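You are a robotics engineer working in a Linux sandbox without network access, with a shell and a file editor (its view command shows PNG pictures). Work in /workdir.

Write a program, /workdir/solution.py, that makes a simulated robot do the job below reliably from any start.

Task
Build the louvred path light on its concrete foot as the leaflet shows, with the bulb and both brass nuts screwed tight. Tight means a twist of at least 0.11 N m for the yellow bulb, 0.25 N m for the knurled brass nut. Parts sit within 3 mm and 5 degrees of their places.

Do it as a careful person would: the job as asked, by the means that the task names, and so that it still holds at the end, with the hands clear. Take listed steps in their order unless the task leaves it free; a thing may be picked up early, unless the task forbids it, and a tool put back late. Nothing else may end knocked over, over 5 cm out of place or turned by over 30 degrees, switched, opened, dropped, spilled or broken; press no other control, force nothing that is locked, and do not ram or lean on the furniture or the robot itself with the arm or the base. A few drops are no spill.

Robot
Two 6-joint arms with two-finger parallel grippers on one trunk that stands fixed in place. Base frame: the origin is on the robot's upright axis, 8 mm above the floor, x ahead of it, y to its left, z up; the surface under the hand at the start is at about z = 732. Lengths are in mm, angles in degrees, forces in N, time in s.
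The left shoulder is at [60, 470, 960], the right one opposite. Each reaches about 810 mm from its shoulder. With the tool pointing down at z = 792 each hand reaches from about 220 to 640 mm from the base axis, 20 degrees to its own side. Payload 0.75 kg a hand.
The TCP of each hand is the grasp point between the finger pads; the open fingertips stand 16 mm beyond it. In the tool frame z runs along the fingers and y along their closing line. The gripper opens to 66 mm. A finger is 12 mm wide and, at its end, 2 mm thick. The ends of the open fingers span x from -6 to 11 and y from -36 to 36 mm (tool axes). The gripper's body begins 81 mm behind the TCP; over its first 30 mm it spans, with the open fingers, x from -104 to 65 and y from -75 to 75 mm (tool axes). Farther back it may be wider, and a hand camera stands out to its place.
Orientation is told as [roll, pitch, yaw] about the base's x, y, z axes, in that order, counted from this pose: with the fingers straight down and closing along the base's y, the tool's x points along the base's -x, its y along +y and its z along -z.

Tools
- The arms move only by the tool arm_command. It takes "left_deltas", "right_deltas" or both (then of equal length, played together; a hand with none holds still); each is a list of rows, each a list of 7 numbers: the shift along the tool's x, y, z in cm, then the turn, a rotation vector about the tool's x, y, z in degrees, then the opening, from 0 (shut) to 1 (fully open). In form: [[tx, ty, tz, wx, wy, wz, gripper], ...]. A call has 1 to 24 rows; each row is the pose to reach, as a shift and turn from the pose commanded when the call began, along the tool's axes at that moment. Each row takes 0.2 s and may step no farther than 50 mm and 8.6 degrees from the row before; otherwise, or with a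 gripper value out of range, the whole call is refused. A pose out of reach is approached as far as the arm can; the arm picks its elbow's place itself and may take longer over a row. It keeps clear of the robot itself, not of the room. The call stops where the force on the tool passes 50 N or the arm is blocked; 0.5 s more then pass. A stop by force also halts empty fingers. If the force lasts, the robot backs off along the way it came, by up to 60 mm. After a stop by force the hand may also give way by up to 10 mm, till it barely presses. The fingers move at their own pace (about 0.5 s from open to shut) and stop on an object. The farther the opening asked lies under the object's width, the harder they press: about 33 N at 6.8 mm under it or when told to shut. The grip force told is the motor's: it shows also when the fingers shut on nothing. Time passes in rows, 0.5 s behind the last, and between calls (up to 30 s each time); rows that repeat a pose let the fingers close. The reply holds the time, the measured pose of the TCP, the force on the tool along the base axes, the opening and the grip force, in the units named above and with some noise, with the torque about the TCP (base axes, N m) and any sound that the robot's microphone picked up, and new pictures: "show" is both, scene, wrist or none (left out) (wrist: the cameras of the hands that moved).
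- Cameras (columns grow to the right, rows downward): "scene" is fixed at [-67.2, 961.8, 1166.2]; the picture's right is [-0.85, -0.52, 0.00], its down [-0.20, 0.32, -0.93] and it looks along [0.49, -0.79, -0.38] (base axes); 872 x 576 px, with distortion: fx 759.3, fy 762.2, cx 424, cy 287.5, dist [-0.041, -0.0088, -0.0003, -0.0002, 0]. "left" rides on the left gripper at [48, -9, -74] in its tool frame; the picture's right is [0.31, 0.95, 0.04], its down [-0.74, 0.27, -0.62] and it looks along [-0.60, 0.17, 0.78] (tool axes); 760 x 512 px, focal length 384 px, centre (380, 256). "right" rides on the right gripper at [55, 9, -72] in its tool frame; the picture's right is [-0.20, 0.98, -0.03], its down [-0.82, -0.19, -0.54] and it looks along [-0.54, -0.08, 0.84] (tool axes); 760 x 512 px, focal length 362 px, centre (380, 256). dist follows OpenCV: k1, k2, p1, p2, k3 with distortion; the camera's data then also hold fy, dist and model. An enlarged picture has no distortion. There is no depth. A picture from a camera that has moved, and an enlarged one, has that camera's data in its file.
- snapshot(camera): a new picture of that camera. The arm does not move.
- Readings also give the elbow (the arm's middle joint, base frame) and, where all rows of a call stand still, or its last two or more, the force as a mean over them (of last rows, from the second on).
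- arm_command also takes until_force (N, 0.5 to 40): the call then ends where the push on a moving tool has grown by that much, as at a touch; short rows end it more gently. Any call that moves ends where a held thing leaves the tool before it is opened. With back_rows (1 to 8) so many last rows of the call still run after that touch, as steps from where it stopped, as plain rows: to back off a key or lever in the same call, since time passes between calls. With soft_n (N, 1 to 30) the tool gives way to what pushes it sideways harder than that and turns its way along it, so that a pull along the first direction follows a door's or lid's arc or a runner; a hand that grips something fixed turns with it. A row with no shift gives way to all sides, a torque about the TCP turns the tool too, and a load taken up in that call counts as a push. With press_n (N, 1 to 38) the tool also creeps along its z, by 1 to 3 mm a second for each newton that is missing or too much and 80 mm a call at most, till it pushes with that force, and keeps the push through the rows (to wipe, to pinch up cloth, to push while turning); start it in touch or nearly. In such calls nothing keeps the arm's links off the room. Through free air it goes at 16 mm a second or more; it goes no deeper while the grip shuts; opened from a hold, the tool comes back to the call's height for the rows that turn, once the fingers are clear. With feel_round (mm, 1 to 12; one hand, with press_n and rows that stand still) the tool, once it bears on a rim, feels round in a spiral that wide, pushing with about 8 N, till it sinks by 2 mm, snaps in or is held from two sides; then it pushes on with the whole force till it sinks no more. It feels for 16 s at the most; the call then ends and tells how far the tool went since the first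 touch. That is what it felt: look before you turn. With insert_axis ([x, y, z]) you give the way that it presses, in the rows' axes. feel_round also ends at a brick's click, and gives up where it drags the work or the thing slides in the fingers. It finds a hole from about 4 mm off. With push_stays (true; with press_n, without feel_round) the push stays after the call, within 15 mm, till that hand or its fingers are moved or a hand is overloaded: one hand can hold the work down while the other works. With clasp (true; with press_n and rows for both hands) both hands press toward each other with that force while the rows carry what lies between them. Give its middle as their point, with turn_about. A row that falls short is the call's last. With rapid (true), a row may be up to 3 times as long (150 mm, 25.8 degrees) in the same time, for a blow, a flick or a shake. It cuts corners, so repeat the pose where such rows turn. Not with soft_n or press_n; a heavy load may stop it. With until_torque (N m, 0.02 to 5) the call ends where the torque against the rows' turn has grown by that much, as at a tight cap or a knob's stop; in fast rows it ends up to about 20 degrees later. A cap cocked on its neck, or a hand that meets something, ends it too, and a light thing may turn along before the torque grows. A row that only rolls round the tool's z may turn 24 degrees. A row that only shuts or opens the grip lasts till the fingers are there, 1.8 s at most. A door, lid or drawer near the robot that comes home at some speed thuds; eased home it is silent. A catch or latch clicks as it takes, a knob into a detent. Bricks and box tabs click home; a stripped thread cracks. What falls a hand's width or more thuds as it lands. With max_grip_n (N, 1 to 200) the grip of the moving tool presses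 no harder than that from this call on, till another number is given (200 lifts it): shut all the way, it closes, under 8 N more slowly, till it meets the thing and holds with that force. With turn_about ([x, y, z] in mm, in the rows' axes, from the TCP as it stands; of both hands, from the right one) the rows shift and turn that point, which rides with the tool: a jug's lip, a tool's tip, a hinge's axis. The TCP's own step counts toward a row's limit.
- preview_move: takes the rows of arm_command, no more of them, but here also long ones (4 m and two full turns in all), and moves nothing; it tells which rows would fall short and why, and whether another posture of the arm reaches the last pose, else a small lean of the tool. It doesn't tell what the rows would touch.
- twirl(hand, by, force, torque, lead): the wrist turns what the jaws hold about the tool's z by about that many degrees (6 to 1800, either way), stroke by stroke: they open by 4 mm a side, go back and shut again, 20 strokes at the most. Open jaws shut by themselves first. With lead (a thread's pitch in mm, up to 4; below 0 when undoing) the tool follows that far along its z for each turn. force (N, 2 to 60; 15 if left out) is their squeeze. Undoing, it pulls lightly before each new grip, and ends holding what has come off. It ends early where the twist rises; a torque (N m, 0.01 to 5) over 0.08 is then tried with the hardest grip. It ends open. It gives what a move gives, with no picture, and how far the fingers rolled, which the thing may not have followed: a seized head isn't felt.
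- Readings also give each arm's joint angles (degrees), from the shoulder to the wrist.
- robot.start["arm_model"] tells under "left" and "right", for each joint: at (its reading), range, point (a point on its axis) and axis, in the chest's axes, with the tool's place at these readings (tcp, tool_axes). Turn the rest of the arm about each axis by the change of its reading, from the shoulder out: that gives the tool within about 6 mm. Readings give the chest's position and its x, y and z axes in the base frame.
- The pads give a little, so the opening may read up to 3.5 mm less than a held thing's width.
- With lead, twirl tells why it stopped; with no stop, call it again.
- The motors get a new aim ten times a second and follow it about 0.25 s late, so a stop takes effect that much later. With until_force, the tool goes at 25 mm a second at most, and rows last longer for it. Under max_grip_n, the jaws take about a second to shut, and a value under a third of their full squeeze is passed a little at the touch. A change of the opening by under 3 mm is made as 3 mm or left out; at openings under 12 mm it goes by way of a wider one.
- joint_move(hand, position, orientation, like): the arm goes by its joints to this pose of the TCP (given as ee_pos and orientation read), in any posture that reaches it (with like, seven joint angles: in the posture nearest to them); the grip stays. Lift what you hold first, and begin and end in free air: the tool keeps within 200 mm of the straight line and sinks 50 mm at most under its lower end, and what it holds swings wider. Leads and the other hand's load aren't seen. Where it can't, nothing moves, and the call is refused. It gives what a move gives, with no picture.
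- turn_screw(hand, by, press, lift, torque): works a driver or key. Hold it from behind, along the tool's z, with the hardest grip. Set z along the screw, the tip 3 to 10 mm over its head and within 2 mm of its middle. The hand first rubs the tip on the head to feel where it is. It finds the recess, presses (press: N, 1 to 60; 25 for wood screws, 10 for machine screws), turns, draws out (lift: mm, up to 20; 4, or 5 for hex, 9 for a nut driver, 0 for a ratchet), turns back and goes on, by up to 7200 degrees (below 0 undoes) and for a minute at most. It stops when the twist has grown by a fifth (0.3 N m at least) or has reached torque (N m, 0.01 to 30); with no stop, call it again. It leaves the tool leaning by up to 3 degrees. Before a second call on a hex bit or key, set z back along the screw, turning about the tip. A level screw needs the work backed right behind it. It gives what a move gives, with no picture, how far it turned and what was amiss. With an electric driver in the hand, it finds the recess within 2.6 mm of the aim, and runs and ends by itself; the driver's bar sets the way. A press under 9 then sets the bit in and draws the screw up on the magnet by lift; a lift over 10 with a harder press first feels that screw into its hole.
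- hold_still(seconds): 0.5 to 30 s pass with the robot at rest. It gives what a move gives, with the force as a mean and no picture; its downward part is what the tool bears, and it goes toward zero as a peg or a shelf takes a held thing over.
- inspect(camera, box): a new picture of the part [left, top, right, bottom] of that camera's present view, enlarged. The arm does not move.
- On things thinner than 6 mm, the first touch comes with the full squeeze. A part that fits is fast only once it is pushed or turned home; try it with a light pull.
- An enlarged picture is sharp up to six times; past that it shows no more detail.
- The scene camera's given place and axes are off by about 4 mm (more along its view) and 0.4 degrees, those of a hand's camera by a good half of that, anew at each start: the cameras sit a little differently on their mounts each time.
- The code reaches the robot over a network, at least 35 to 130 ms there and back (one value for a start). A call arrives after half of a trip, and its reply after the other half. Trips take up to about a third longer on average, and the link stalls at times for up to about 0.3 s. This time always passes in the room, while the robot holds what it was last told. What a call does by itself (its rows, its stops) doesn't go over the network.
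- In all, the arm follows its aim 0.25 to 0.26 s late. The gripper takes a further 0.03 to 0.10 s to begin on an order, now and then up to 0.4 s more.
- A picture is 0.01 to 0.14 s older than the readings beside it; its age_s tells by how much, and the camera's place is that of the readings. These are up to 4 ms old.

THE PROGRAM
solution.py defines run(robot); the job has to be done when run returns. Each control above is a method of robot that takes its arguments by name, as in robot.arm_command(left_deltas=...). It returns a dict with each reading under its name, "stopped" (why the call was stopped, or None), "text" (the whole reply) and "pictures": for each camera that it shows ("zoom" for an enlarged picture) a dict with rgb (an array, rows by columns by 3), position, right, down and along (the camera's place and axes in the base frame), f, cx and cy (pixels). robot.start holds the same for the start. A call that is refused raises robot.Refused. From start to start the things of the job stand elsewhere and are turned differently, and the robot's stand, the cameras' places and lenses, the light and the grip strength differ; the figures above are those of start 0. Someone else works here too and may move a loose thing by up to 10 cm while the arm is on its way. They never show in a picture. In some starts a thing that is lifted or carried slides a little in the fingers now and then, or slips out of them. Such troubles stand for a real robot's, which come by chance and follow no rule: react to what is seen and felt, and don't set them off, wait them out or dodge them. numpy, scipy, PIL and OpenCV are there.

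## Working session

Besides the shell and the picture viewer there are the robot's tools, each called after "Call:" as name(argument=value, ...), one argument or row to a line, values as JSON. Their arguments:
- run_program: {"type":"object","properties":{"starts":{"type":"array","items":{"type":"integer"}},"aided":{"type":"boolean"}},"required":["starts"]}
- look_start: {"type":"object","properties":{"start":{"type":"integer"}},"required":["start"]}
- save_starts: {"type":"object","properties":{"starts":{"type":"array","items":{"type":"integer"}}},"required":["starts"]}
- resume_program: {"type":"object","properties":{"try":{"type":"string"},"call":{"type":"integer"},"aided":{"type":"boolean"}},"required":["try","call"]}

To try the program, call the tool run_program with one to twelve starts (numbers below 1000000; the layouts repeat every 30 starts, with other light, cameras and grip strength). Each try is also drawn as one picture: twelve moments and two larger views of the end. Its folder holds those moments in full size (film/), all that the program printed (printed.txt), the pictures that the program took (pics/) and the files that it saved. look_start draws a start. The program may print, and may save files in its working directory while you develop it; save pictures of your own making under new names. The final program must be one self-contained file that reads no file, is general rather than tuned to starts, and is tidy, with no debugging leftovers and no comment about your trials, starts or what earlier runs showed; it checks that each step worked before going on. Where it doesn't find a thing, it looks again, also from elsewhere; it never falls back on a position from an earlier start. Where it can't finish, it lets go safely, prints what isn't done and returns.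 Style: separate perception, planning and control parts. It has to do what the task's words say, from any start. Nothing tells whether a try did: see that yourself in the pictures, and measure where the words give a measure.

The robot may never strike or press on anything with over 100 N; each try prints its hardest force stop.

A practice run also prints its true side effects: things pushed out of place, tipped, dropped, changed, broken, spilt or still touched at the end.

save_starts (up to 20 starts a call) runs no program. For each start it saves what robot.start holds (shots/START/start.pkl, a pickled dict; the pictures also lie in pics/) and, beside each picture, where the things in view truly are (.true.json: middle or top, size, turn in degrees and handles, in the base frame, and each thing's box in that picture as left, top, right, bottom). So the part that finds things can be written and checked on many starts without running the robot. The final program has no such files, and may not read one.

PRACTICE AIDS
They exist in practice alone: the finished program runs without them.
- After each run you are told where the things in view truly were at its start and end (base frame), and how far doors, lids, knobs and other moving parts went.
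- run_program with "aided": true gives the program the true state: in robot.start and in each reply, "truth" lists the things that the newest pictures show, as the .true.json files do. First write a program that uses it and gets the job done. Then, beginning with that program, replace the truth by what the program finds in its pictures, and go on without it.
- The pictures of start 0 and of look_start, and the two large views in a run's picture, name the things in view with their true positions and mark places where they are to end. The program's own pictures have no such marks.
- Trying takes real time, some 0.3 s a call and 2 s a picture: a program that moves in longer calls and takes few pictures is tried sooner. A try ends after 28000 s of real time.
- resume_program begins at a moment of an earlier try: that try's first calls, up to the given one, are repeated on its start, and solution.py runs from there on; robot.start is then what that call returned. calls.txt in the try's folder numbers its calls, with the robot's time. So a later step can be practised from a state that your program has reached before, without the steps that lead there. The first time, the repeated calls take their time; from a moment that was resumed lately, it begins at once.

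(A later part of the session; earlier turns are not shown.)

```bash
cd /workdir && cat src/e_paths.py src/i_job.py
```

```text
# =====================================================================================
# Planning: free paths and viewpoints
# =====================================================================================

JOINT_RANGE = np.array([[-110, -40, 30, -100, 12, -168], [110, 66, 158, 100, 121, 168]], float)
FINGER_FACES = [np.unique(ConvexHull(piece).equations.round(6), axis=0) for piece in FINGER_PIECES]
BODY_CORNERS = np.vstack([lattice(*box.T) for box in BODY_BOXES])
STAND = np.vstack([lattice([80, 120, 158], np.arange(-600, 600, 8), [790, 850])]
                  + [SHOULDER[hand] + radius * circle(24) + UP * z
                     for hand in HANDS for radius, z in ((90, -80), (55, -30), (55, 30))])
TRAVEL_GAP = 18.0


def strain(joints):
    """How awkward a posture is: about 0 in mid-range, 1 at a limit, infinite beyond it."""
    spare = np.nan_to_num(np.minimum(joints - JOINT_RANGE[0], JOINT_RANGE[1] - joints), nan=-1.0)
    return np.where((spare > 0).all(-1), np.exp(-np.abs(spare) / 14).sum(-1), np.inf)


def gripper_distance(points, opening):
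    """Distance (rather less than more) of points in the tool frame from the gripper."""
    folded = np.column_stack([points[:, 0], np.abs(points[:, 1]) - opening / 2, points[:, 2], np.ones(len(points))])
    folded = folded[(np.abs(folded[:, :3] - [0, 12, -32]) < [70, 55, 90]).all(1)]
    gaps = [(faces @ folded.T).max(0) for faces in FINGER_FACES]
    gaps += [np.maximum(low - points, points - high).T.max(0) for low, high in BODY_BOXES]
    return np.concatenate(gaps).min(initial=40.0)


def joint_path(hand, start, goal, stride=50.0, swing=16.0, least=1):
    """Steps from one set of joint angles to another, none longer than the stride or wider than the swing."""
    for count in itertools.count(least):
        path = np.linspace(start, goal, count + 1)
        poses = forward(hand, path)
        steps = inverse(poses[:-1]) @ poses[1:]
        if norm(steps[:, :3, 3]).max() <= stride and norm(rotation_vector(steps)).max() <= swing:
            return list(path[1:])


def straight_path(model, start, goal, stride, swing=6.0):
    """Joint angles along the straight way between two poses of the tool."""
    step = inverse(start) @ goal
    count = int(max(norm(step[:3, 3]) / stride, norm(rotation_vector(step)) / swing)) + 1
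    return list(model.solve(np.array([blend(start, goal, (i + 1) / count) for i in range(count)])))


@dataclass
class Space:
    """The room that one arm has among some points, with its opening and its load (posed in the tool frame)."""
    model: ArmModel
    bench: Bench
    points: np.ndarray
    opening: float = FULL_OPENING
    load: Part = None

    @cached_property
    def outline(self):
        finger = np.vstack(FINGER_PIECES) + [0, self.opening / 2, 0]
        return np.vstack([finger, finger * [1, -1, 1], BODY_CORNERS] + ([self.load.skin[::3]] if self.load else []))

    def gap(self, tool):
        """The least distance of the gripper and its load from anything."""
        near = apply(inverse(tool), self.points[norm(self.points - apply(tool, [0, 0, -60])) < 210])
        outline = apply(tool, self.outline)
        gap = min(gripper_distance(near, self.opening), (outline[:, 2] - self.bench.ground(outline)).min())
        if self.load:
            return self.load.distance(near[norm(near - self.load.centre) < self.load.size + 40]).min(initial=gap)
        return gap

    def arm_gap(self, joints):
        told = forward(self.model.hand, joints - self.model.errors[:6])
        own = gripper_distance(apply(inverse(told), STAND), FULL_OPENING) - 10
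        _, elbow, wrist, tool = self.model.stand() @ np.array(link_poses(self.model.hand, joints))
        offsets = self.points[self.points[:, 2] > min(wrist[2, 3], elbow[2, 3]) - 90] - elbow[:3, 3]
        aside = offsets - np.clip(offsets @ elbow[:3, 0], 0, FOREARM)[:, None] * elbow[:3, 0]
        return min(own, self.gap(tool), (norm(aside) - FOREARM_RADIUS).min(initial=40.0))

    def way_gap(self, tools):
        """The least gap over some poses of the tool; minus infinity if one is out of reach."""
        postures, least = self.model.solve(np.asarray(tools)), np.inf
        if not np.isfinite(strain(postures)).all():
            return -np.inf
        for joints in postures:
            least = min(least, self.arm_gap(joints))
            if least < 0:
                break
        return least

    def at_height(self, joints, height):
        """The posture with the tool at that height: straight up where the arm reaches, else by the shoulder."""
        tool = self.model.tool(joints)
        moved = self.model.solve(raised(tool, height - tool[2, 3]))
        if np.isfinite(strain(moved)):
            return moved
        reach = norm((tool[:3, 3] - SHOULDER[self.model.hand])[:2])
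        return joints - [0, np.degrees((height - tool[2, 3]) / reach), 0, 0, 0, 0]

    def is_free(self, corners, gap=TRAVEL_GAP):
        return all(self.arm_gap(joints) > gap for start, goal in zip(corners, corners[1:])
                   for joints in joint_path(self.model.hand, start, goal, 14, 8))

    def exit(self, joints, level):
        """Corners of a free way up till hand and load are above a level: straight, or first a little aside."""
        tool = self.model.tool(joints)
        gap = min(self.arm_gap(joints) - 1, TRAVEL_GAP / 3)
        height = tool[2, 3] + max(level - apply(tool, self.outline)[:, 2].min(), 0)
        for aside in np.vstack([np.zeros(3), 20 * circle(8), 50 * circle(8)]):
            corner = self.model.solve(shift(aside) @ tool)
            if np.isfinite(strain(corner)) or not aside.any():
                corners = [corner, self.at_height(corner, height)]
                if self.is_free([joints, *corners], gap):
                    return corners
        return None

    def crossing(self, start, goal):
        """Corners of a free way across that climbs as late as it can and comes down as soon as it can."""
        low, high = self.model.tool(np.array([start, goal]))[:, 2, 3]
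        if low > high:
            return self.crossing(goal, start)[::-1]
        for joints in np.linspace(goal, start, 14):
            corners = [self.at_height(joints, low), self.at_height(joints, high), goal]
            if np.isfinite(strain(corners[0])) and self.is_free(corners) and self.is_free([corners[0], start]):
                return [start, *corners]
        return []

    def route(self, start, goal, level):
        """Corners of a free way between two postures (up, across above the level, down); a load is kept low."""
        tools = self.model.tool(np.array([start, goal]))
        lowest = min(apply(tool, self.outline)[:, 2].min() for tool in tools)
        if norm((tools[1] - tools[0])[:2, 3]) < 50 or lowest > level:
            gap = min(self.arm_gap(start) - 1, self.arm_gap(goal) - 1, TRAVEL_GAP)
            if self.is_free([start, goal], TRAVEL_GAP if np.abs(goal - start).max() > 12 else gap):
                return [goal]
            level = lowest + 20
        first = None
        for height in level + np.arange(0, 300, 20):
            up, down = self.exit(start, height), self.exit(goal, height)
            first = first or up
            if not (up and down and self.is_free([up[-1], down[-1]])):
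                continue
            low_way = self.crossing(first[-1], down[-1]) if self.load else []
            return [*(first + low_way if low_way else up), *down[::-1], goal]
        return None

    def viewpoints(self, target, distance, directions):
        """Postures from which the camera sees the target ahead of the fingers, best first, for each direction."""
        mount = self.model.mount()
        sight = pose_along(mount[:3, :3] @ [0.0, -0.36, 1.0], mount[:3, 3]) @ shift([0, 0, distance])
        for direction in directions:
            tools = pose_along(-direction, target) @ turn("z", np.arange(0, 360, 15)) @ inverse(sight)
            postures = self.model.solve(tools)
            costs = strain(postures) + 0.5 * (1 + tools[:, 2, 2]) + np.abs(postures[:, 5]) / 600
            order = [i for i in np.argsort(costs) if np.isfinite(costs[i]) and tools[i, 2, 2] < -0.4]
            yield next((postures[i] for i in order if self.arm_gap(postures[i]) > TRAVEL_GAP), None)
# =====================================================================================
# The job
# =====================================================================================

WORKER = "left"   # the hand that mounts; the other one hands things on by way of the board
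PATIENCE = 9      # setbacks that one step of the leaflet may take

# Postures from which the hands' cameras see the whole bench from many sides, with every joint varied.
SURVEY = {
    "left": [(-22, -20, 121, 27, 68, 103), (0, 7, 105, 31, 52, 59), (16, -9, 126, -24, 19, 31),
             (8, -5, 116, -15, 93, -8), (2, -25, 121, 10, 86, -10), (-1, 23, 86, 46, 88, -27),
             (3, 3, 109, -25, 48, -45), (-5, 31, 54, -14, 116, -101), (-6, -18, 125, -25, 54, -113),
             (27, -23, 127, -28, 65, -90), (-2, 5, 97, 15, 54, -134), (30, 13, 95, 27, 59, -95),
             (52, 28, 66, 9, 106, 49), (64, -5, 114, -24, 51, 125), (43, 37, 46, -16, 88, 116),
             (36, 26, 69, -15, 71, 49)],
    "right": [(44, 29, 58, 0, 68, 130), (52, 8, 102, 24, 50, 26), (43, 7, 107, -10, 21, 14),
              (68, 37, 51, -14, 108, -19), (21, 37, 61, 48, 90, -16), (41, 38, 48, 6, 69, -74),
              (48, 35, 52, -12, 74, -103), (37, 9, 102, -31, 52, -100), (50, -24, 135, -24, 56, -2),
              (24, -7, 122, 33, 51, -56), (7, -22, 131, 23, 57, -76), (8, -24, 126, 11, 75, -82),
              (11, 11, 94, 22, 54, -141), (1, 38, 48, 14, 115, -119), (9, 27, 68, 4, 105, 139),
              (20, 0, 100, 0, 70, 30)],
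}


def survey_postures(count):
    """Pairs of postures for the survey with this number; each one looks from a little elsewhere."""
    return np.array([SURVEY[hand] for hand in HANDS]).swapaxes(0, 1) + np.sin(2 * count) * np.array([3, 0, 0, 0, 0, 18])


def survey(robot, arms, postures):
    """Takes both arms through their postures, from the first one on; returns their views."""
    views = []
    for goals in postures:
        moves = list(zip(arms.values(), goals))
        count = max(len(joint_path(arm.hand, arm.aimed_joints, goal, 55, 18)) for arm, goal in moves)
        rows = {arm.hand + "_deltas": arm.rows(joint_path(arm.hand, arm.aimed_joints, goal, 55, 18, count) + [goal] * 2)
                for arm, goal in moves}
        reply = ask(robot, "arm_command", **rows, rapid=True, show="wrist")
        for arm, goal in moves:
            arm.take(reply)
            views.append(View(reply["pictures"][arm.hand], arm.model, arm.width))
            DBG.setdefault('log', []).append(dict(h=arm.hand, r={k: v for k, v in reply.items() if k not in ('pictures', 'text')}, pic=reply['pictures'][arm.hand]))  #D
            if fault_of(reply):
                arm.jump(arm.readings)
    dump_survey()  #D
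    return views


def first_look(robot, arms, postures):
    """Calibrates the arms, and finds the bench and the parts."""
    for arm, posture in zip(arms.values(), postures[0]):
        arm.jump(posture)
    views = survey(robot, arms, postures)
    height, room = calibrate({hand: arm.model for hand, arm in arms.items()}, views)
    for arm in arms.values():
        arm.aim = arm.readings
    scene = Scene(Bench(views, height, room, 1.025), [])
    for shape in (HOOD, RING, FOOT):
        add_parts(views, scene, fits_on_bench(views, scene, shape, growth=0.03))
    scene = Scene(Bench(views, height, room, float(np.median([part.scale for part in scene.parts] or 1.025))), [])
    take_stock(views, scene)
    for part in scene.parts:
        scene.bench.clutter = scene.bench.clutter[norm(scene.bench.clutter - part.centre) > part.size + 15]
    return scene


class Job:
    """Follows the leaflet, checks each step, and starts a step afresh from what it sees when that goes wrong."""

    def __init__(self, robot):
        self.robot, self.arms = robot, {hand: Arm(robot, hand) for hand in HANDS}
        self.worker = self.arms[WORKER]
        self.models = {hand: arm.model for hand, arm in self.arms.items()}
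        self.scene = self.hands = None
        self.to_do = leaflet_seats()
        self.foot_ready, self.stale, self.wants_rest = False, True, False
        self.surveys = 0
        self.tried = []  # the picks of this step so far

    def build(self):
        while self.to_do:
            seat, setbacks = self.to_do[0], 0
            self.tried = []
            self.foot_ready &= not seat.shape.has_twins  # once held, a louvre or the hood hides the lamp
            while seat in self.to_do:
                if not self.tried and not self.stale and DBG.get('marked') != seat: DBG['marked'] = seat; mark(self)  #D
                try:
                    self.advance(seat)
                except Exception as trouble:
                    say('TROUBLE', trouble if isinstance(trouble, Trouble) else __import__('traceback').format_exc())  #D
                    self.stale |= isinstance(trouble, Lost) or not isinstance(trouble, Trouble)
                    setbacks += 1
                    if setbacks > PATIENCE or len(self.tried) > 2 * PATIENCE:
                        raise

    def advance(self, seat):
        """Does the next thing that this seat calls for."""
        carrier = next((arm for arm in self.arms.values() if arm.held), None)
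        if carrier:
            self.deliver(carrier, seat)
        elif self.stale:
            self.look_round(seat)
        elif not self.foot_ready:
            self.prepare_foot()
        elif placed := [part for part, where in self.scene.mounted.items() if where == seat]:
            self.finish(placed[0], seat)
        else:
            self.take_one([part for part in self.scene.loose() if part.shape is seat.shape], seat)

    def look_round(self, seat):
        postures = survey_postures(self.surveys)
        self.surveys += 1
        if self.scene is None:
            self.scene = first_look(self.robot, self.arms, postures)
            self.hands = Handling(self.arms, self.scene)
        else:
            for arm in self.arms.values():
                self.hands.park(arm)
            for arm, posture in zip(self.arms.values(), postures[0]):
                self.hands.move(arm, posture, FULL_OPENING)
            take_stock(survey(self.robot, self.arms, postures), self.scene, seat)
        self.stale = self.foot_ready = False

    def prepare_foot(self):
        """Slides a foot that stands tilted or far off to where the hand can turn things on it."""
        scene = self.scene
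        if scene.missing(FOOT):
            raise Lost("the foot is not to be seen")
        scene.station, in_the_way = (scene.foot.pose, []) if scene.mounted else plan_station(scene, WORKER)
        say('station', (scene.station - scene.foot.pose)[:3, 3], [part.shape.name for part in in_the_way])  #D
        if in_the_way:
            self.take_one(in_the_way, None)
        elif norm((scene.station - scene.foot.pose)[:3, 3]) > 1:
            self.hands.slide_foot(self.worker, scene.station)
        else:
            self.hands.locate_lamp(self.worker)
            self.foot_ready = True

    def itinerary(self, part, seat):
        return Itinerary(self.scene, self.models, WORKER, part, seat)

    def take_one(self, parts, seat):
        """Picks up the handiest of these parts or, if all are hemmed in, one of their neighbours."""
        if not parts:
            raise Lost(f"no {seat.shape.name} is to be seen")
        options = []
        for part in sorted(parts, key=lambda part: norm(part.centre - self.scene.foot.centre)):
            options.append((*self.itinerary(part, seat).first_leg(self.tried), part))
            if np.isfinite(options[-1][0]):
                break
        _, pick, direct, part = options[-1]
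        for neighbour in self.scene.loose() if pick is None else ():
            if neighbour not in parts and min(neighbour.distance(other.skin).min() for other in parts) < 45:
                options.append((*self.itinerary(neighbour, None).first_leg(self.tried), neighbour))
                _, pick, direct, part = min(options, key=lambda option: option[0])
        say('take', part.shape.name, part.centre, _, pick and pick.hand, direct)  #D
        if pick is None:
            raise Lost(f"the {part.shape.name} cannot be grasped")
        self.tried.append(pick)
        self.wants_rest = not direct
        self.hands.pick(part, pick)

    def deliver(self, arm, seat):
        """Brings the held part to its seat or, if it is to be grasped anew, to a resting place."""
        part = arm.held
        self.hands.check_grip(arm)
        itinerary = self.itinerary(part, seat if part.shape is seat.shape and self.foot_ready else None)
        grasps = [(arm.grip, inverse(arm.load.pose))]
        mount = None if self.wants_rest else itinerary.straight(None, itinerary.at_seat(grasps))[2]
        if mount:
            self.wants_rest = not self.hands.mount(arm, seat, mount)
            if self.wants_rest:
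                self.foot_ready = False
                raise Trouble(f"the {part.shape.name} did not go onto its seat")
        elif (rest := itinerary.by_rest(arm.hand, None, grasps)[2]) and part.overturned:
            self.stale = True
            self.hands.topple(arm, rest)
        else:
            self.hands.put(arm, rest or self.tried[-1])

    def finish(self, part, seat):
        """Tightens a part that screws, and checks that it sits where it should."""
        if seat.shape in THREADS:
            mark(self, 'screw')  #D
            self.hands.check_seat(self.worker, part, seat, self.scene.height_of(part))
            self.foot_ready = False
            Screwing(self.hands, self.worker, part).run()
            self.foot_ready = True
        for _ in range(2):
            if not self.foot_ready:
                self.prepare_foot()
            if self.hands.check_seat(self.worker, part, seat, seat.height):
                self.to_do.remove(seat)
                return
            self.foot_ready = False
        if seat.shape not in THREADS:
            del self.scene.mounted[part]  # so it is taken off and put on anew
        raise Trouble(f"the {part.shape.name} does not sit right")

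    def withdraw(self):
        """Sets down what is still held and takes the hands clear."""
        self.wants_rest = True
        for arm in sorted(self.arms.values(), key=lambda arm: not arm.held) if self.scene else ():
            try:
                if arm.held:
                    self.deliver(arm, self.to_do[0])
                self.hands.park(arm)
            except Exception as trouble:
                print(f"The {arm.hand} hand stays where it is: {trouble}.")


def run(robot):
    robot = Counted(robot); Job = resumed if RESUME else globals()['Job']  #D
    job = Job(robot)
    try:
        job.build()
        print("The path light is built; the bulb and both nuts are tight.")
    except Exception as trouble:
        print(f"Stopped because {trouble}. Not done: {', '.join(seat.shape.name for seat in job.to_do)}.")
    job.withdraw()
```

```bash
cd /workdir && cat src/h_handling.py
```

```text
PARKED = np.array([0.0, -10.0, 100.0, 0.0, 80.0, 0.0])
RESTING = (6, 6, 0.7, 1.5, 1.5, 8)     # how far a resting part may be from where it is thought (shifts, turns)
ON_SEAT = (0.8, 0.8, 4, 3, 3, 1)
ON_THREAD = (4, 4, 1, 0.5, 0.5, 1)
UPRIGHT = (3, 3, 1.5, 0.5, 0.5, 1)
IN_FINGERS = (3, 0.5, 3, 1.5, 5, 3)   # the same for a held part, in the tool's axes


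class Lost(Trouble):
    """A part is not where it was thought to be."""


class Handling:
    """Takes parts up and sets them down, looking before each touch."""

    def __init__(self, arms, scene):
        self.arms, self.scene = arms, scene

    def space(self, arm, opening=0.0):
        return Space(arm.model, self.scene.bench, self.scene.points(arm.held), max(arm.width, opening), arm.load)

    def move(self, arm, joints, opening=None):
        """Travels above the top of all loose parts, as any of them may have been moved."""
        if not all(each.sure for each in self.arms.values()):
            for each in self.arms.values():  # a stop of one arm halts both
                each.jump(each.readings)
        tops = [part.skin[:, 2].max() for part in self.scene.loose() if part is not arm.held]
        level = max(*tops, self.scene.bench.top + (25 if arm.held else 90), 0) + 20
        space = self.space(arm, opening or 0)
        corners = space.route(arm.aimed_joints, joints, level)
        if corners is None:
            if space.exit(arm.aimed_joints, level) is None:  # what hems the hand in may be a false sighting
                arm.step(arm.tool @ shift(-LIFT * UP), gain=0)
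            raise Trouble("there is no free way")
        arm.opening = opening or arm.opening
        arm.travel(corners)

    def park(self, arm):
        if np.abs(arm.aimed_joints - PARKED).max() > 3:
            self.move(arm, PARKED)

    def go(self, arm, tool, opening=None):
        self.park(next(other for other in self.arms.values() if other is not arm))
        self.move(arm, arm.model.solve(tool), opening)

    def looks(self, arm, part):
        """Yields ever more views of a part: from where the hand is, then also from one side, then from two."""
        if self.can_see(arm, part, arm.joints, arm.width):
            yield [arm.picture(part.centre, part.size + 12)]
        yield from itertools.islice(itertools.accumulate([view] for view in self.views_of(arm, part)), 2)

    def look_at(self, arm, part):
        """Brings a resting part's pose up to date; returns the motion from the old pose to the new."""
        for views in itertools.islice(self.looks(arm, part), 2):
            seen, backing = track(part, views, self.scene.screens(part), RESTING)
            say('  look', part.shape.name, seen.centre - part.centre, angle_between(seen.axis, part.axis), backing, snap(views[0], [seen]))  #D
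            if backing > CONVINCING[part.shape]:
                motion, part.pose = seen.pose @ inverse(part.pose), seen.pose
                return motion
        raise Lost(f"the {part.shape.name} is not where it was")

    def look_at_load(self, arm, margin=12.0):
        """Brings the held part's pose in the fingers up to date; returns the view."""
        self.check_grip(arm)
        view = arm.picture(apply(arm.tool, arm.load.centre), arm.load.size + margin)
        arm.held.pose = view.tool @ arm.load.pose
        seen, backing = track(arm.held, [view], self.scene.screens(arm.held), IN_FINGERS, view.tool[:3, :3])
        now = seen.at(inverse(view.tool) @ seen.pose)
        say('  load', seen.shape.name, now.centre - arm.load.centre, rotation_vector(now.pose @ inverse(arm.load.pose)), backing, snap(view, [seen, self.scene.foot]))  #D
        if backing > CONVINCING[seen.shape]:
            arm.load = now
        return view

    @staticmethod
    def close_in(arm, goal, way):
        """Goes to the goal from the direction of the way, in ever shorter steps; returns the miss."""
        for distance, attempts in ((26, 1), (16, 3), (9, 2), (4, 1), (0, 3)):
            for _ in range(attempts):
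                miss = arm.step(shift(unit(way) * distance) @ goal)
                if norm(miss) < 1.8:
                    break
        say('  closed in', miss @ goal[:3, :3])  #D
        return miss

    def grasp(self, part, hold):
        """Closes the fingers on a part."""
        arm = self.arms[hold.hand]
        self.go(arm, hold.before, hold.opening)
        tool = self.look_at(arm, part) @ hold.tool
        if norm((tool - hold.tool)[:3, 3]) > 5 or norm(rotation_vector(tool @ inverse(hold.tool))) > 8:
            raise Trouble(f"the {part.shape.name} has moved")
        if norm(self.close_in(arm, tool, -tool[:3, 2])) > 4:
            self.let_go(arm, hold.opening, hold.before)
            raise Trouble(f"the fingers did not get round the {part.shape.name}")
        arm.set_opening(FULL_OPENING if hold.grip.spreads else 0)
        say('  grasped', state(arm))  #D
        if abs(arm.width - part.scale * hold.grip.width) > 4:
            self.let_go(arm, hold.opening, hold.before)
            raise Lost(f"the fingers missed the {part.shape.name}")
        return arm, tool

    def pick(self, part, hold):
        arm, tool = self.grasp(part, hold)
        arm.held, arm.load, arm.grip = part, part.at(inverse(tool) @ part.pose), hold.grip
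        arm.step(raised(tool, 8), gain=0)
        miss = arm.step(raised(tool, LIFT), gain=0)
        say('  lifted', miss)  #D
        if miss[2] > 12:
            arm.step(tool, gain=0)
            self.let_go(arm, hold.opening, hold.before)
            raise Lost(f"the {part.shape.name} is held fast")
        self.look_at_load(arm)

    @staticmethod
    def check_grip(arm):
        """Opens a hand whose load has slipped out."""
        if abs(arm.width - arm.load.scale * arm.grip.width) > max(6, 0.2 * arm.grip.width):
            name, arm.held, arm.load = arm.load.shape.name, None, None
            raise Lost(f"the {name} slipped out")

    @staticmethod
    def let_go(arm, opening, retreat):
        arm.set_opening(opening, max_grip_n=FULL_GRIP)
        arm.held = arm.load = None
        start = arm.tool
        for distance in (4, 12):
            arm.step(blend(start, retreat, distance / norm((retreat - start)[:3, 3])), gain=0.3)
        arm.step(retreat)

    def put(self, arm, hold):
        """Sets the held part down on the bench."""
        part = arm.held
        self.go(arm, hold.before)
        arm.load = part.at(inverse(hold.tool) @ hold.pose)
        self.look_at_load(arm)
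        tool = hold.pose @ inverse(arm.load.pose)
        self.close_in(arm, tool, UP)
        arm.step(raised(tool, -3), gain=0)
        part.pose = hold.pose
        self.let_go(arm, hold.opening, raised(tool, LIFT))
        self.look_at(arm, part)

    def topple(self, arm, hold):
        """Stands the held part aslant on its rim and draws the fingers out from under it."""
        self.go(arm, hold.before)
        self.close_in(arm, raised(hold.tool, 3), -hold.tool[:3, 2])
        self.scene.parts.remove(arm.held)
        self.let_go(arm, hold.opening + 10, hold.before)

    def slide_foot(self, arm, station):
        """Draws the foot over the board by its socket, bearing some of its weight."""
        foot, hold = self.scene.foot, plan_slide(self.scene, arm.model, station)
        if hold is None:
            raise Lost("the foot cannot be grasped")
        _, tool = self.grasp(foot, hold)
        grasp, start = inverse(foot.pose) @ tool, foot.pose
        length = norm((station - start)[:3, 3])
        for gone in np.linspace(0, length, int(length / 10) + 2):
            level = blend(start, station, min(gone / min(length, 25), 1))
            level[:2, 3] = blend(start, station, gone / length)[:2, 3]
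            arm.bias[2] = 10
            arm.step(level @ grasp)
        arm.bias = np.zeros(6)
        arm.step(arm.tool, gain=0)
        foot.pose = shift(np.r_[(arm.tool - station @ grasp)[:2, 3], 0]) @ station
        self.let_go(arm, hold.opening, arm.tool @ shift(-APPROACH * UP))
        self.look_at(arm, foot)

    def sight_rod(self, arm, seat, hover):
        """The foot as placed by the end of one rod, seen past the load from two sides."""
        foot, space = self.scene.foot, self.space(arm)
        end = Part(ROD_END, seat.pose(foot, ROD_TOP - ROD_END.height), foot.scale)
        around, posts = end.point(ROD_END.height - 2) + 6 * sphere(30), []
        for tool in shift(np.vstack([17 * circle(12), 28 * circle(12)]) - 8 * UP) @ hover:
            if space.way_gap([tool]) > 5:
                view, load = arm.foresee(arm.model.solve(tool), arm.width), arm.load.at(tool @ arm.load.pose)
                if view.shows(view.project(around)).all() and not load.hides(around, view.eye).any():
                    posts.append(tool)
        if len(posts) < 2:
            return foot
        views = []
        for tool in min(itertools.combinations(posts, 2), key=lambda pair: abs(norm((pair[0] - pair[1])[:3, 3]) - 36)):
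            arm.step(tool, gain=0)
            views.append(arm.picture(end.centre, 22))
            views[-1].leave_out(apply(views[-1].tool, arm.load.skin))
        arm.step(raised(hover, -4), gain=0)
        seen, backing = track(end, views, self.scene.screens(foot, [arm.held]), UPRIGHT)
        say('  rod', len(posts), seen.point(14) - end.point(14), backing, *[snap(v, [seen]) for v in views])  #D
        if backing < CONVINCING[ROD_END]:
            return None
        offset, sight = seen.point(ROD_END.height) - end.point(ROD_END.height), end.centre - views[0].eye
        offset -= sight / sight[2] * (offset[2] - np.clip(offset[2], -1.5, 1.5))  # the rod's height is known that well
        return foot.at(shift(offset) @ foot.pose)

    def sight_foot(self, arm, view):
        """The foot, unless the view shows that it has been moved."""
        foot, others = self.scene.lamp()
        view.leave_out(apply(view.tool, arm.load.skin))
        if len(visible_contour(foot, view, others)[0]) < 40:
            return foot
        seen = best_shift([foot], [view], 10, 1.0, others)
        say('  lamp', seen.centre - foot.centre, agreement(seen, [view], others), len(visible_contour(foot, view, others)[0]))  #D
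        return foot if norm(seen.centre - foot.centre) < 3.5 and agreement(seen, [view], others) > 0.2 else None

    def on_both_rods(self, arm, seat):
        """Whether the rods have entered both holes of the held part, which tips in the fingers if one has not."""
        plate = arm.held.at(self.look_at_load(arm).tool @ arm.load.pose)
        say('  holes', *[self.scene.height_of(plate, side) - seat.entry for side in (-1, 1)])  #D
        return all(self.scene.height_of(plate, side) < seat.entry - 2.5 for side in (-1, 1))

    def mount(self, arm, seat, hold):
        """Brings the held part over its guide, lowers it and lets go; if it catches, lifts it again and gives False."""
        part = arm.held
        self.go(arm, hold.before)
        arm.load = planned = part.at(inverse(hold.tool) @ hold.pose)
        view = self.look_at_load(arm, 60)
        if norm(arm.load.skin - planned.skin).max() > 4:
            raise Trouble(f"the {part.shape.name} slid in the fingers")
        if seat.side:
            foot = self.sight_rod(arm, seat, hold.before)
        else:
            foot = self.scene.foot if part.shape.has_twins else self.sight_foot(arm, view)
        if foot is None:
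            return False
        top, end = self.scene.foot.local(np.array([hold.before @ arm.load.pose, hold.pose])[:, :3, 3])[:, 2]

        def lower(height, gain=0.55):
            miss = arm.step(seat.pose(foot, height) @ inverse(arm.load.pose), gain, arm.load.pose[:3, 3])
            say('   at', round(height, 1), miss, arm.reply[arm.hand + '_contact_force'][2])  #D
            return height - miss @ foot.axis / foot.scale

        for height in [*np.arange(top - 8, seat.entry + 16, -15), seat.entry + 13, seat.entry + 8]:
            lower(height)
        self.look_at_load(arm)
        for height in [seat.entry + 4, seat.entry + 1, *np.arange(seat.entry - 2, end + 1, -3)[:3],
                       *np.arange(seat.entry - 18, end + 4, -14), end - 1]:
            reached = lower(height, np.array([0.45, 0.45, 0.25]))
            if reached > height + 6:
                break
        say('  reached', reached, end)  #D
        if reached > end + 4 or part.shape.has_twins and not self.on_both_rods(arm, seat):
            arm.step(raised(arm.tool, 5), gain=0)
            arm.step(hold.before)
            return False
        self.scene.mounted[part] = seat
        part.pose = seat.pose(foot, reached if part.shape in THREADS else seat.height)
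        self.let_go(arm, hold.opening, shift((hold.before - hold.tool)[:3, 3]) @ arm.tool)
        return True

    def check_seat(self, arm, part, seat, height):
        """Whether a mounted part is seen at that height of its seat; one that is off its guide counts as loose."""
        wanted, on_guide = part.at(seat.pose(self.scene.foot, height)), False
        for views in self.looks(arm, part):
            seen, backing = track(wanted, views, self.scene.screens(part), ON_SEAT)
            offset, tilt = seen.centre - wanted.centre, angle_between(seen.axis, wanted.axis)
            say('  seat', part.shape.name, offset, tilt, backing, snap(views[-1], [seen]))  #D
            if backing > CONVINCING[part.shape] and norm(offset[:2]) < 4.5:
                part.pose, on_guide = seen.pose, True
                if norm(offset) < 2.8 and tilt < 4.5:
                    return True
        if not on_guide:
            del self.scene.mounted[part]
            raise Lost(f"the {part.shape.name} is not on its seat")
        return False

    def views_of(self, arm, part):
        """Yields close views of a part from one side after another."""
        self.park(next(other for other in self.arms.values() if other is not arm))
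        slants, bearings = lattice([42, 20, 58], [-60, 60, 0, -120, 120, 180]).T
        directions = (turn("z", heading(SHOULDER[arm.hand] - part.centre) + bearings) @ turn("y", slants))[:, :3, 2]
        for joints in self.space(arm, FULL_OPENING).viewpoints(part.centre, 160 + part.size, directions):
            if joints is not None and self.can_see(arm, part, joints, FULL_OPENING):
                self.move(arm, joints, FULL_OPENING)
                yield arm.picture(part.centre, part.size + 12)

    def can_see(self, arm, part, joints, opening):
        screens = [] if part.shape is FOOT else self.scene.screens(part)
        return visible_share(part, arm.foresee(joints, opening), screens) > 0.45

    def locate_lamp(self, arm):
        views = list(itertools.islice(self.views_of(arm, self.scene.foot), 2))
        if not any(find_lamp(views, self.scene, reach) for reach in (35, 70)):
            raise Lost("the foot is not where it was")


class Screwing:
    """Runs a part down its thread stroke by stroke and tightens it.

    The hand bears down towards the middle of the foot's base, so that the foot does not turn along.
    """

    WRIST_FRICTION = 0.05  # N m
    SNUG = 0.07            # N m
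    BEARINGS = (30, 45, 20, 35, 60, 25, 30, 40, 15)  # N of push for each N m of twist

    def __init__(self, hands, arm, part):
        self.hands, self.scene, self.arm, self.part = hands, hands.scene, arm, part
        self.grip, self.thread = GRIPS[part.shape][0], THREADS[part.shape]
        self.opening = self.grip.opening(part.scale, 3)
        self.stroke = self.start = self.width = None  # the tool's poses; the joints and opening when a stroke began

    def run(self):
        """Where the pads or the foot slip before the twist has a good reserve, it bears down harder or less hard."""
        best = least_bearing = 0.0
        for attempt, bearing in enumerate(self.BEARINGS):
            bearing, before = max(bearing, least_bearing), self.scene.foot.pose
            self.approach()
            try:
                best = max(best, self.turn_home(bearing, snug=attempt > 0))
            finally:
                self.ease_off()
                self.hands.let_go(self.arm, self.opening, raised(self.arm.tool, LIFT))
                self.arm.sure = False  # over many calls the commanded pose drifts from its record
            self.hands.locate_lamp(self.arm)
            if best > self.thread.tight + 0.08 - 0.01 * attempt:
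                return
            if angle_between(before[:3, 0], self.scene.foot.pose[:3, 0]) > 12:
                least_bearing = min(bearing + 8, max(self.BEARINGS))
        raise Trouble(f"the {self.part.shape.name} does not come tight")

    def pose(self, step):
        return make_pose(self.scene.foot.pose[:3, :3], self.part.pose[:3, 3]) @ self.stroke[step]

    @property
    def sweep(self):
        return STROKE_STEP * (len(self.stroke) - 1)

    def approach(self):
        """Plans the stroke and brings the open fingers round the part, as at a stroke's end."""
        arm, part, scene = self.arm, self.part, self.scene
        self.stroke = plan_stroke(Space(arm.model, scene.bench, scene.points(part), self.opening),
                                  part.at(scene.mounted[part].pose(scene.foot)))
        if self.sweep < 20:
            raise Trouble(f"there is no room to turn the {part.shape.name}")
        self.start = arm.model.solve(self.pose(0))
        self.hands.go(arm, raised(self.pose(-1), APPROACH), self.opening)
        self.hands.close_in(arm, self.pose(-1), UP)

    def turn_home(self, bearing, snug):
        """Turns stroke by stroke till the part is snug, and tightens it; returns the twist reached."""
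        for _ in range(int(500 * self.thread.turns / self.sweep) + 9):
            self.regrip()
            while snug or self.run_down():
                snug, reached = False, self.tighten(bearing)
                if reached > self.SNUG:
                    return reached
            self.ease_off()
        raise Trouble(f"the {self.part.shape.name} does not run down its thread")

    def ease_off(self):
        self.arm.push(np.zeros(3))
        self.arm.set_opening(self.arm.opening)

    def regrip(self):
        """Opens, turns back, centres the fingers on the part as seen from both ends of the stroke, and shuts them."""
        arm, part = self.arm, self.part
        arm.set_opening(self.opening, max_grip_n=FULL_GRIP)
        views = [arm.picture(part.centre, part.size + 15)]
        turned_back = np.r_[arm.aimed_joints[:5], self.start[5]]
        arm.follow(joint_path(arm.hand, arm.aimed_joints, turned_back, swing=22), rapid=True)
        views.append(arm.picture(part.centre, part.size + 15))
        seen, backing = track(part, views, self.scene.screens(part), ON_THREAD)
        say('   see', seen.centre - part.centre, backing, self.scene.foot.local(seen.pose[:3, 3])[2], *[snap(v, [seen]) for v in views if backing < .55])  #D
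        if backing < CONVINCING[part.shape] + 0.08:
            raise Trouble(f"the {part.shape.name} is not between the fingers")
        self.scene.move_lamp(shift((seen.centre - part.centre) * [1, 1, 0]))
        part.pose = shift(seen.centre - part.centre) @ part.pose
        for _ in range(5):
            miss = arm.step(self.pose(0), np.array([0.55, 0.55, 0.25])) @ self.pose(0)[:3, :3]
            if (np.abs(miss) < [0.6, 1.2, 2.0]).all():
                break
        self.start = arm.aimed_joints
        arm.push(np.zeros(3))
        arm.set_opening(0, max_grip_n=self.thread.safe_grip)
        self.width = arm.width
        say('   grip', _, miss, apply(inverse(arm.tool), part.centre), arm.width, truth(arm))  #D
        if abs(arm.width - part.scale * self.grip.width) > 4:
            raise Trouble(f"the fingers missed the {part.shape.name}")

    @property
    def stroke_left(self):
        return self.sweep - abs(self.arm.aimed_joints[5] - self.start[5])

    def can_turn(self):
        """Whether some of the stroke is left and the pads are still well on the part."""
        across, along, down = apply(inverse(self.arm.tool), self.pose(0)[:3, 3]) * [1, 1, -1]
        on_part = abs(across) < 3 and abs(along) < 5 and down < 4.5 and self.arm.width > self.width - 1.6
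        return on_part and self.stroke_left > 1

    @property
    def twist(self):
        return self.arm.twisting - self.WRIST_FRICTION

    def turn(self, angle):
        """Turns on; returns the twist that the part then bears."""
        self.arm.roll(min(angle, self.stroke_left))
        if DBG.get('turns'): say('     t', self.arm.aim[5], self.arm.readings[5], self.arm.twisting, self.arm.width, (self.arm.tool - self.pose(0))[:3, 3], self.arm.reply['left_wrist_torque'], self.arm.reply['left_contact_force'], truth(self.arm) if angle < 5 or self.arm.twisting > .1 else '')  #D
        return self.twist

    def run_down(self):
        """Turns till the twist rises, which gives True, or till a new grip is needed."""
        self.arm.push(-3 * UP)
        self.arm.set_opening(0, max_grip_n=self.thread.safe_grip)
        while self.can_turn():
            if self.turn(16) > self.SNUG:
                say('   snug', self.arm.twisting, (self.arm.tool - self.pose(0))[:3, 3], truth(self.arm))  #D
                return True
        say('   stroke', self.stroke_left, self.arm.twisting, (self.arm.tool - self.pose(0))[:3, 3], self.arm.width, self.arm.reply[self.arm.hand + '_contact_force'], truth(self.arm))  #D
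        return False

    def tighten(self, bearing):
        """Turns on by small steps till well past tight, or till the twist grows no more; returns the twist reached."""
        tight, twists, means = self.thread.tight, [0.0, 0.0, self.twist], [0.0]
        if self.twist > tight + 0.25:
            return self.twist
        self.arm.set_opening(0, max_grip_n=FULL_GRIP)
        while self.can_turn() and len(means) - np.argmax(means) < 20:
            push = max(bearing * min(twists[-1] + 0.04, 0.3), 3)
            self.arm.push(push * unit(self.scene.foot.point(-80) - self.part.centre))
            twists.append(self.turn(1.5 if twists[-1] > tight / 2 else 2.5))
            means.append(sum(twists[-3:]) / 3)
            if twists[-1] > tight + 0.18 or means[-1] > tight + 0.12:
                say('  tight', bearing, *twists[-12:], (self.arm.tool - self.pose(0))[:3, 3], truth(self.arm))  #D
                return max(twists[-1], means[-1])
        say('  tight?', bearing, max(means), len(twists), *twists[max(np.argmax(means) - 3, 0):][:10], (self.arm.tool - self.pose(0))[:3, 3], truth(self.arm))  #D
        return max(means)
```

```bash
cd /workdir && cat src/g_control.py dev/kin.py dev/kv.py
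```

```text
# =====================================================================================
# Control
# =====================================================================================


class Trouble(Exception):
    """A step did not go as planned."""


def ask(robot, control, **arguments):
    try:
        return getattr(robot, control)(**arguments)
    except robot.Refused as refusal:
        raise Trouble(f"a call was refused ({refusal})") from None


def fault_of(reply):
    return reply["stopped"] or ("out of reach" in reply["text"] and "the arm fell short")


FRICTION = np.array([0.15, 0.40, 0.45, 0.08, 0.15, 0.15])  # how far each joint trails its command
FRICTION_PER_LOAD = np.array([0.0, 0.10, 0.0, 0.3, 0.3, 0.0])  # and how much farther per N m
SAG_PER_LOAD = np.array([0.0, 0.175, 0.09, 0.75, 0.4, 0.0])
STIFFNESS = np.array([4.6, 4.6, 4.0, 1.36, 1.0, 0.2])  # N m per degree
REVERSAL = np.array([0.05, 0.12, 0.12, 0.12, 0.12, 0.12])  # the change of aim over which the lead builds up
MOST_BIAS = np.array([13.0] * 3 + [2.0] * 3)


class Arm:
    """Drives one arm along true joint paths, making up for its friction and sag."""

    def __init__(self, robot, hand):
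        self.robot, self.hand = robot, hand
        self.take(robot.start)
        self.lens = robot.start["pictures"][hand]
        self.settle(forward(hand, self.readings), self.readings, sure=False)
        self.model = ArmModel(hand, inverse(self.command) @ told_camera(self.lens))
        self.opening, self.press = FULL_OPENING, np.zeros(3)
        self.held = self.load = self.grip = None  # the part in the fingers, the same in the tool frame, its grip

    def take(self, reply):
        self.reply = reply
        [say('  !!', l[:150]) for l in reply['text'].split('\n') if DBG['calls'] and not l.startswith(('left', 'right', 'chest', 'clock', 'pic', 'truth'))]  #D
        self.readings = read_joints(reply, self.hand)
        self.width = float(reply[self.hand + "_width"])

    def settle(self, command, aim, sure):
        """Starts afresh from a commanded pose; after a stop that is known only roughly."""
        self.command, self.aim, self.sure = command, aim, sure
        self.lead, self.bias = np.zeros(6), np.zeros(6)

    @property
    def joints(self):
        return self.model.true_joints(self.readings)

    @property
    def tool(self):
        return self.model.tool(self.joints)

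    @property
    def twisting(self):
        """The torque (N m) with which the wrist turns clockwise, its own friction included."""
        return -float(np.dot(self.reply[self.hand + "_wrist_torque"], self.command[:3, 2]))

    def jump(self, readings):
        """Goes to these joint readings by the robot's own move, after which the command is known."""
        pose = forward(self.hand, readings - SAG_PER_LOAD * gravity_torques(self.hand, readings))
        angles = Rotation.from_matrix((pose @ FINGERS_DOWN)[:3, :3]).as_euler("xyz", degrees=True)
        self.take(ask(self.robot, "joint_move", hand=self.hand, position=pose[:3, 3].tolist(),
                      orientation=angles.tolist()))
        self.settle(pose, readings, sure=True)

    def rows(self, path):
        """Rows of arm_command for a list of true joint angles."""
        rows, start = [], inverse(self.command)
        for joints in path:
            aim = self.model.readings_for(joints)
            load, push = gravity_torques(self.hand, aim), push_torques(self.hand, joints, self.press)
            self.aim, self.lead = aim, np.clip(self.lead + (aim - self.aim) / REVERSAL + push, -1, 1)
            self.command = forward(self.hand, aim + (FRICTION + FRICTION_PER_LOAD * np.abs(load)) * self.lead
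                                   - SAG_PER_LOAD * load + push / STIFFNESS)
            step = start @ self.command
            rows.append([*(step[:3, 3] / 10).tolist(), *rotation_vector(step).tolist(), self.opening / FULL_OPENING])
        return rows

    def follow(self, path, **options):
        if not np.isfinite(path).all():
            raise Trouble("a pose is out of reach")
        for first in range(0, len(path), 24):
            command, aim = self.command, self.aim
            try:
                rows = {self.hand + "_deltas": self.rows(path[first:first + 24])}
                self.take(ask(self.robot, "arm_command", **rows, **options))
            except Trouble:
                self.settle(command, aim, self.sure)
                raise
            if fault := fault_of(self.reply):
                self.settle(forward(self.hand, self.readings), self.readings, sure=False)
                raise Trouble(fault)

    @property
    def aimed_joints(self):
        return self.model.true_joints(self.aim)

    def travel(self, corners):
        """Moves through free air: briskly, or gently with a load."""
        path, pace = [self.aimed_joints], (22, 9) if self.load else (40, 14)
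        for corner in corners:
            if np.abs(corner - path[-1]).max() > 0.01:
                path += joint_path(self.hand, path[-1], corner, *pace) + [corner]
        self.bias = np.zeros(6)
        self.follow(path[1:], rapid=True)

    def step(self, goal, gain=0.55, focus=FINGERTIP, **options):
        """One straight move, aimed off by what the last ones missed; returns how far the focus fell short."""
        place = shift(apply(goal, focus))
        aimed = place @ twist(self.bias) @ inverse(place) @ goal
        self.follow(straight_path(self.model, self.model.tool(self.aimed_joints), aimed, 8.0, 4.0), **options)
        miss = apply(goal, focus) - apply(self.tool, focus)
        self.bias += np.r_[gain * miss, 0.4 * np.max(gain) * rotation_vector(goal @ inverse(self.tool))]
        self.bias = np.clip(self.bias, -MOST_BIAS, MOST_BIAS)
        return miss

    def roll(self, angle):
        """Turns the wrist clockwise."""
        angles = np.linspace(0, angle, int(np.ceil(angle / 8)) + 1)[1:, None]
        self.follow(list(self.aimed_joints + angles * JOINT_SIGN[self.hand] * np.eye(6)[5]))

    def push(self, force):
        """From the next move on, stays where it is and pushes with that force."""
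        self.press, self.lead = force, np.zeros(6)

    def set_opening(self, opening, **options):
        self.opening = float(np.clip(opening, 0, FULL_OPENING))
        self.follow([self.aimed_joints], **options)

    def foresee(self, joints, opening):
        """A blank view as the camera would have it in that posture."""
        camera = forward(self.hand, self.model.readings_for(joints)) @ self.model.bracket
        place = dict(zip(("right", "down", "along", "position"), camera[:3].T))
        return View({**self.lens, **place}, self.model, opening)

    def picture(self, target, radius):
        """The camera's view, enlarged about a ball of that radius."""
        local = apply(inverse(self.model.camera(self.readings)), target)
        full = np.array([self.lens["cx"], self.lens["cy"]], float)
        share = np.clip(self.lens["f"] * radius * norm(local) / local[2] ** 2 / full[1], 0.2, 1)
        middle = np.clip(full + self.lens["f"] * local[:2] / local[2], share * full, (2 - share) * full)
        box = np.rint([*(middle - share * full), *(middle + share * full)]).astype(int)
        reply = ask(self.robot, "inspect", camera=self.hand, box=box.tolist())
        return View(reply["pictures"]["zoom"], self.model, self.width)
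from data import *
import copy, traceback
LOG=[]
def _say(*x):
    if x[0] in ('TROUBLE','take','station'): LOG.append(' '.join(str(np.round(v,1)) if isinstance(v,(float,np.ndarray)) else str(v) for v in x))
sol.say=_say; sol.snap=lambda *a,**k:''; sol.mark=lambda *a:None; sol.state=lambda a:''
seen={}
for d in sorted(glob.glob('/workdir/runs/0[56][0-9]*/state18.pkl')):
    run=d.split('/')[-2]
    if run>='053': seen[int(run.split('start')[1])%30]=run
JOBS=[load_state(r,18) for r in seen.values()]
def follow(s,path,**k):
    if not np.isfinite(path).all(): raise Trouble('a pose is out of reach')
    if len(path): s.aim=s.readings=s.model.readings_for(path[-1])
    s.width=s.want if getattr(s,'want',None) and s.opening==(66 if s.spreads else 0) else s.opening
Arm.follow=follow
def jump(s,r): s.aim=s.readings=r; s.sure=True
Arm.jump=jump
Arm.picture=lambda s,t,r:s.foresee(s.joints,s.width)
sol.track=lambda p,*a,**k:(p,1.0)
sol.find_lamp=lambda v,*a:len(v)==2
Handling.sight_foot=lambda s,a,v:s.scene.foot
_g=Handling.grasp; _c=Handling.close_in; _l=Handling.let_go
def grasp(s,p,h):
    a=s.arms[h.hand]; a.next=(p.scale*h.grip.width,h.grip.spreads); return _g(s,p,h)
def close_in(a,g,w):
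    r=_c(a,g,w)
    if getattr(a,'next',None): a.want,a.spreads=a.next; a.next=None
    return r
def let_go(a,o,r): a.want=None; _l(a,o,r)
Handling.grasp=grasp; Handling.close_in=staticmethod(close_in); Handling.let_go=staticmethod(let_go)
def srun(s):
    s.arm.next=None; s.approach(); LOG.append('sweep %d'%s.sweep); s.hands.let_go(s.arm,s.opening,raised(s.arm.tool,LIFT))
    c=shift(s.scene.foot.pose[:3,3]); s.scene.move_lamp(shift(np.r_[RNG.normal(0,7,2),0])@c@turn('z',-RNG.uniform(0,20))@inverse(c)); s.hands.locate_lamp(s.arm)
Screwing.run=srun
def look_round(s,seat):
    for a in s.arms.values(): s.hands.park(a)
    P=survey_postures(1)
    for a,p,q in zip(s.arms.values(),P[0],P[-1]): s.hands.move(a,p,66); a.follow([q])
    s.stale=s.foot_ready=False
Job.look_round=look_round
def layout(seed):
    global RNG
    RNG=rng=np.random.default_rng(seed); job=load_state(rng.choice(list(seen.values())),18); b=job.scene.bench
    c=b.board[:3,3]; n=np.r_[np.clip(c[:2]+rng.uniform(-30,30,2),[395,-45],[535,255]),c[2]]
    M=shift(n)@turn('z',np.clip(heading(b.board[:3,0])+rng.uniform(-6,6),-15,15)-heading(b.board[:3,0]))@shift(-c)
    b.board=M@b.board; b.leaflet=M@b.leaflet; b.points=apply(M,b.points); b.clutter=apply(M,b.clutter)
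    for f in b.fixtures: f.pose=M@f.pose
    parts=[]
    def ok(p,others):
        return all(o.distance(p.skin).min()>3 and norm((o.centre-p.centre)[:2])>(60 if o.shape.has_twins else 9) for o in others) and all(f.distance(p.skin).min()>-1 for f in b.fixtures) and norm(b.clutter-p.centre).min()>p.size+15
    def drop(p): p.pose=raised(p.pose,(b.ground(p.skin)-p.skin[:,2]).max()); return p
    for sh in (FOOT,HOOD,RING,RING,JAR,BULB,NUT,NUT)+(TUBE,)*6:
        for t in range(500):
            o=JOBS[rng.integers(len(JOBS))].scene; c=[p for p in o.parts if p.shape is sh]; q=c[rng.integers(len(c))]
            L=inverse(o.bench.board)@q.pose; L[:3,3]*=b.scale/o.bench.scale
            if abs(q.axis[2])>.998 and (sh in (RING,HOOD) or sh is FOOT and rng.random()<.3): L=L@turn('z',rng.uniform(0,360))
            p=Part(sh,b.board@L,b.scale)
            if ok(p,parts): parts.append(p); break
        else: return layout(seed+100000)
    for k in range(2):
        p=parts[rng.choice([1,2,3,4,5,5,5,6,8,9])]
        for t in range(100):
            q=drop(p.at(shift(circle(36)[rng.integers(36)]*rng.uniform(20,100))@p.pose))
            if ok(q,[o for o in parts if o is not p]) and abs(q.centre[2]-p.centre[2])<2 and (b.inset(q.centre)>5)==(b.inset(p.centre)>0): p.pose=q.pose; break
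    job.scene.parts=parts; job.stale=False; job.foot_ready=False
    return job
if __name__=='__main__':
  for seed in range(*map(int,sys.argv[1:4])):
    job=layout(seed); LOG.clear(); t=time.time()
    try: job.build(); r='ok'
    except Exception as e: r='FAIL %s'%e
    print(seed,r,'%ds'%(time.time()-t),'takes',sum(l.startswith('take') for l in LOG),[l[6:] for l in LOG if l.startswith('sweep')],[l[8:200] for l in LOG if l.startswith('TROUBLE')][:4],flush=True)
    open(f'/tmp/kin{seed}.txt','w').write('\n'.join(LOG))
from kin import *
def top(job,seed):
    sc=job.scene; im=np.full((420,620,3),255,np.uint8)
    def px(P): return np.column_stack([(700-P[:,1])*0.55,(900-P[:,0])*0.55]).round().astype(int)
    def dots(P,c):
        for u in px(P):
            if 0<=u[0]<620 and 0<=u[1]<420: im[u[1],u[0]]=c
    dots(sc.bench.points,(150,150,150)); dots(sc.bench.clutter,(200,0,200)); dots(STAND,(0,0,0))
    C={FOOT:(90,90,90),HOOD:(0,0,0),RING:(0,140,0),JAR:(0,160,255),BULB:(230,200,0),NUT:(200,120,0),TUBE:(255,0,0)}
    for p in sc.parts: dots(p.skin,C[p.shape])
    if sc.station is not None: cv2.circle(im,tuple(px(sc.station[None,:3,3])[0].tolist()),33,(0,0,255),1)
    cv2.putText(im,str(seed),(5,25),0,0.8,(255,0,0),2); return im
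if __name__=='__main__':
  ims=[]; sol.PATIENCE=2
  for seed in map(int,sys.argv[1:]):
    job=layout(seed); LOG.clear()
    try: job.build(); r='ok'
    except Exception as e: r='FAIL %s'%e
    sc=job.scene
    print(seed,r,len(job.to_do),'foot',sc.foot.centre,sc.foot.axis,round(heading(sc.foot.pose[:3,0])),sc.station[:3,3],[(p.centre-UP*sc.bench.top,p.axis,sc.bench.inset(p.centre).round()) for p in sc.loose() if job.to_do and p.shape is job.to_do[0].shape])
    ims.append(top(job,seed))
  save('m.png',grid(ims,3))
```

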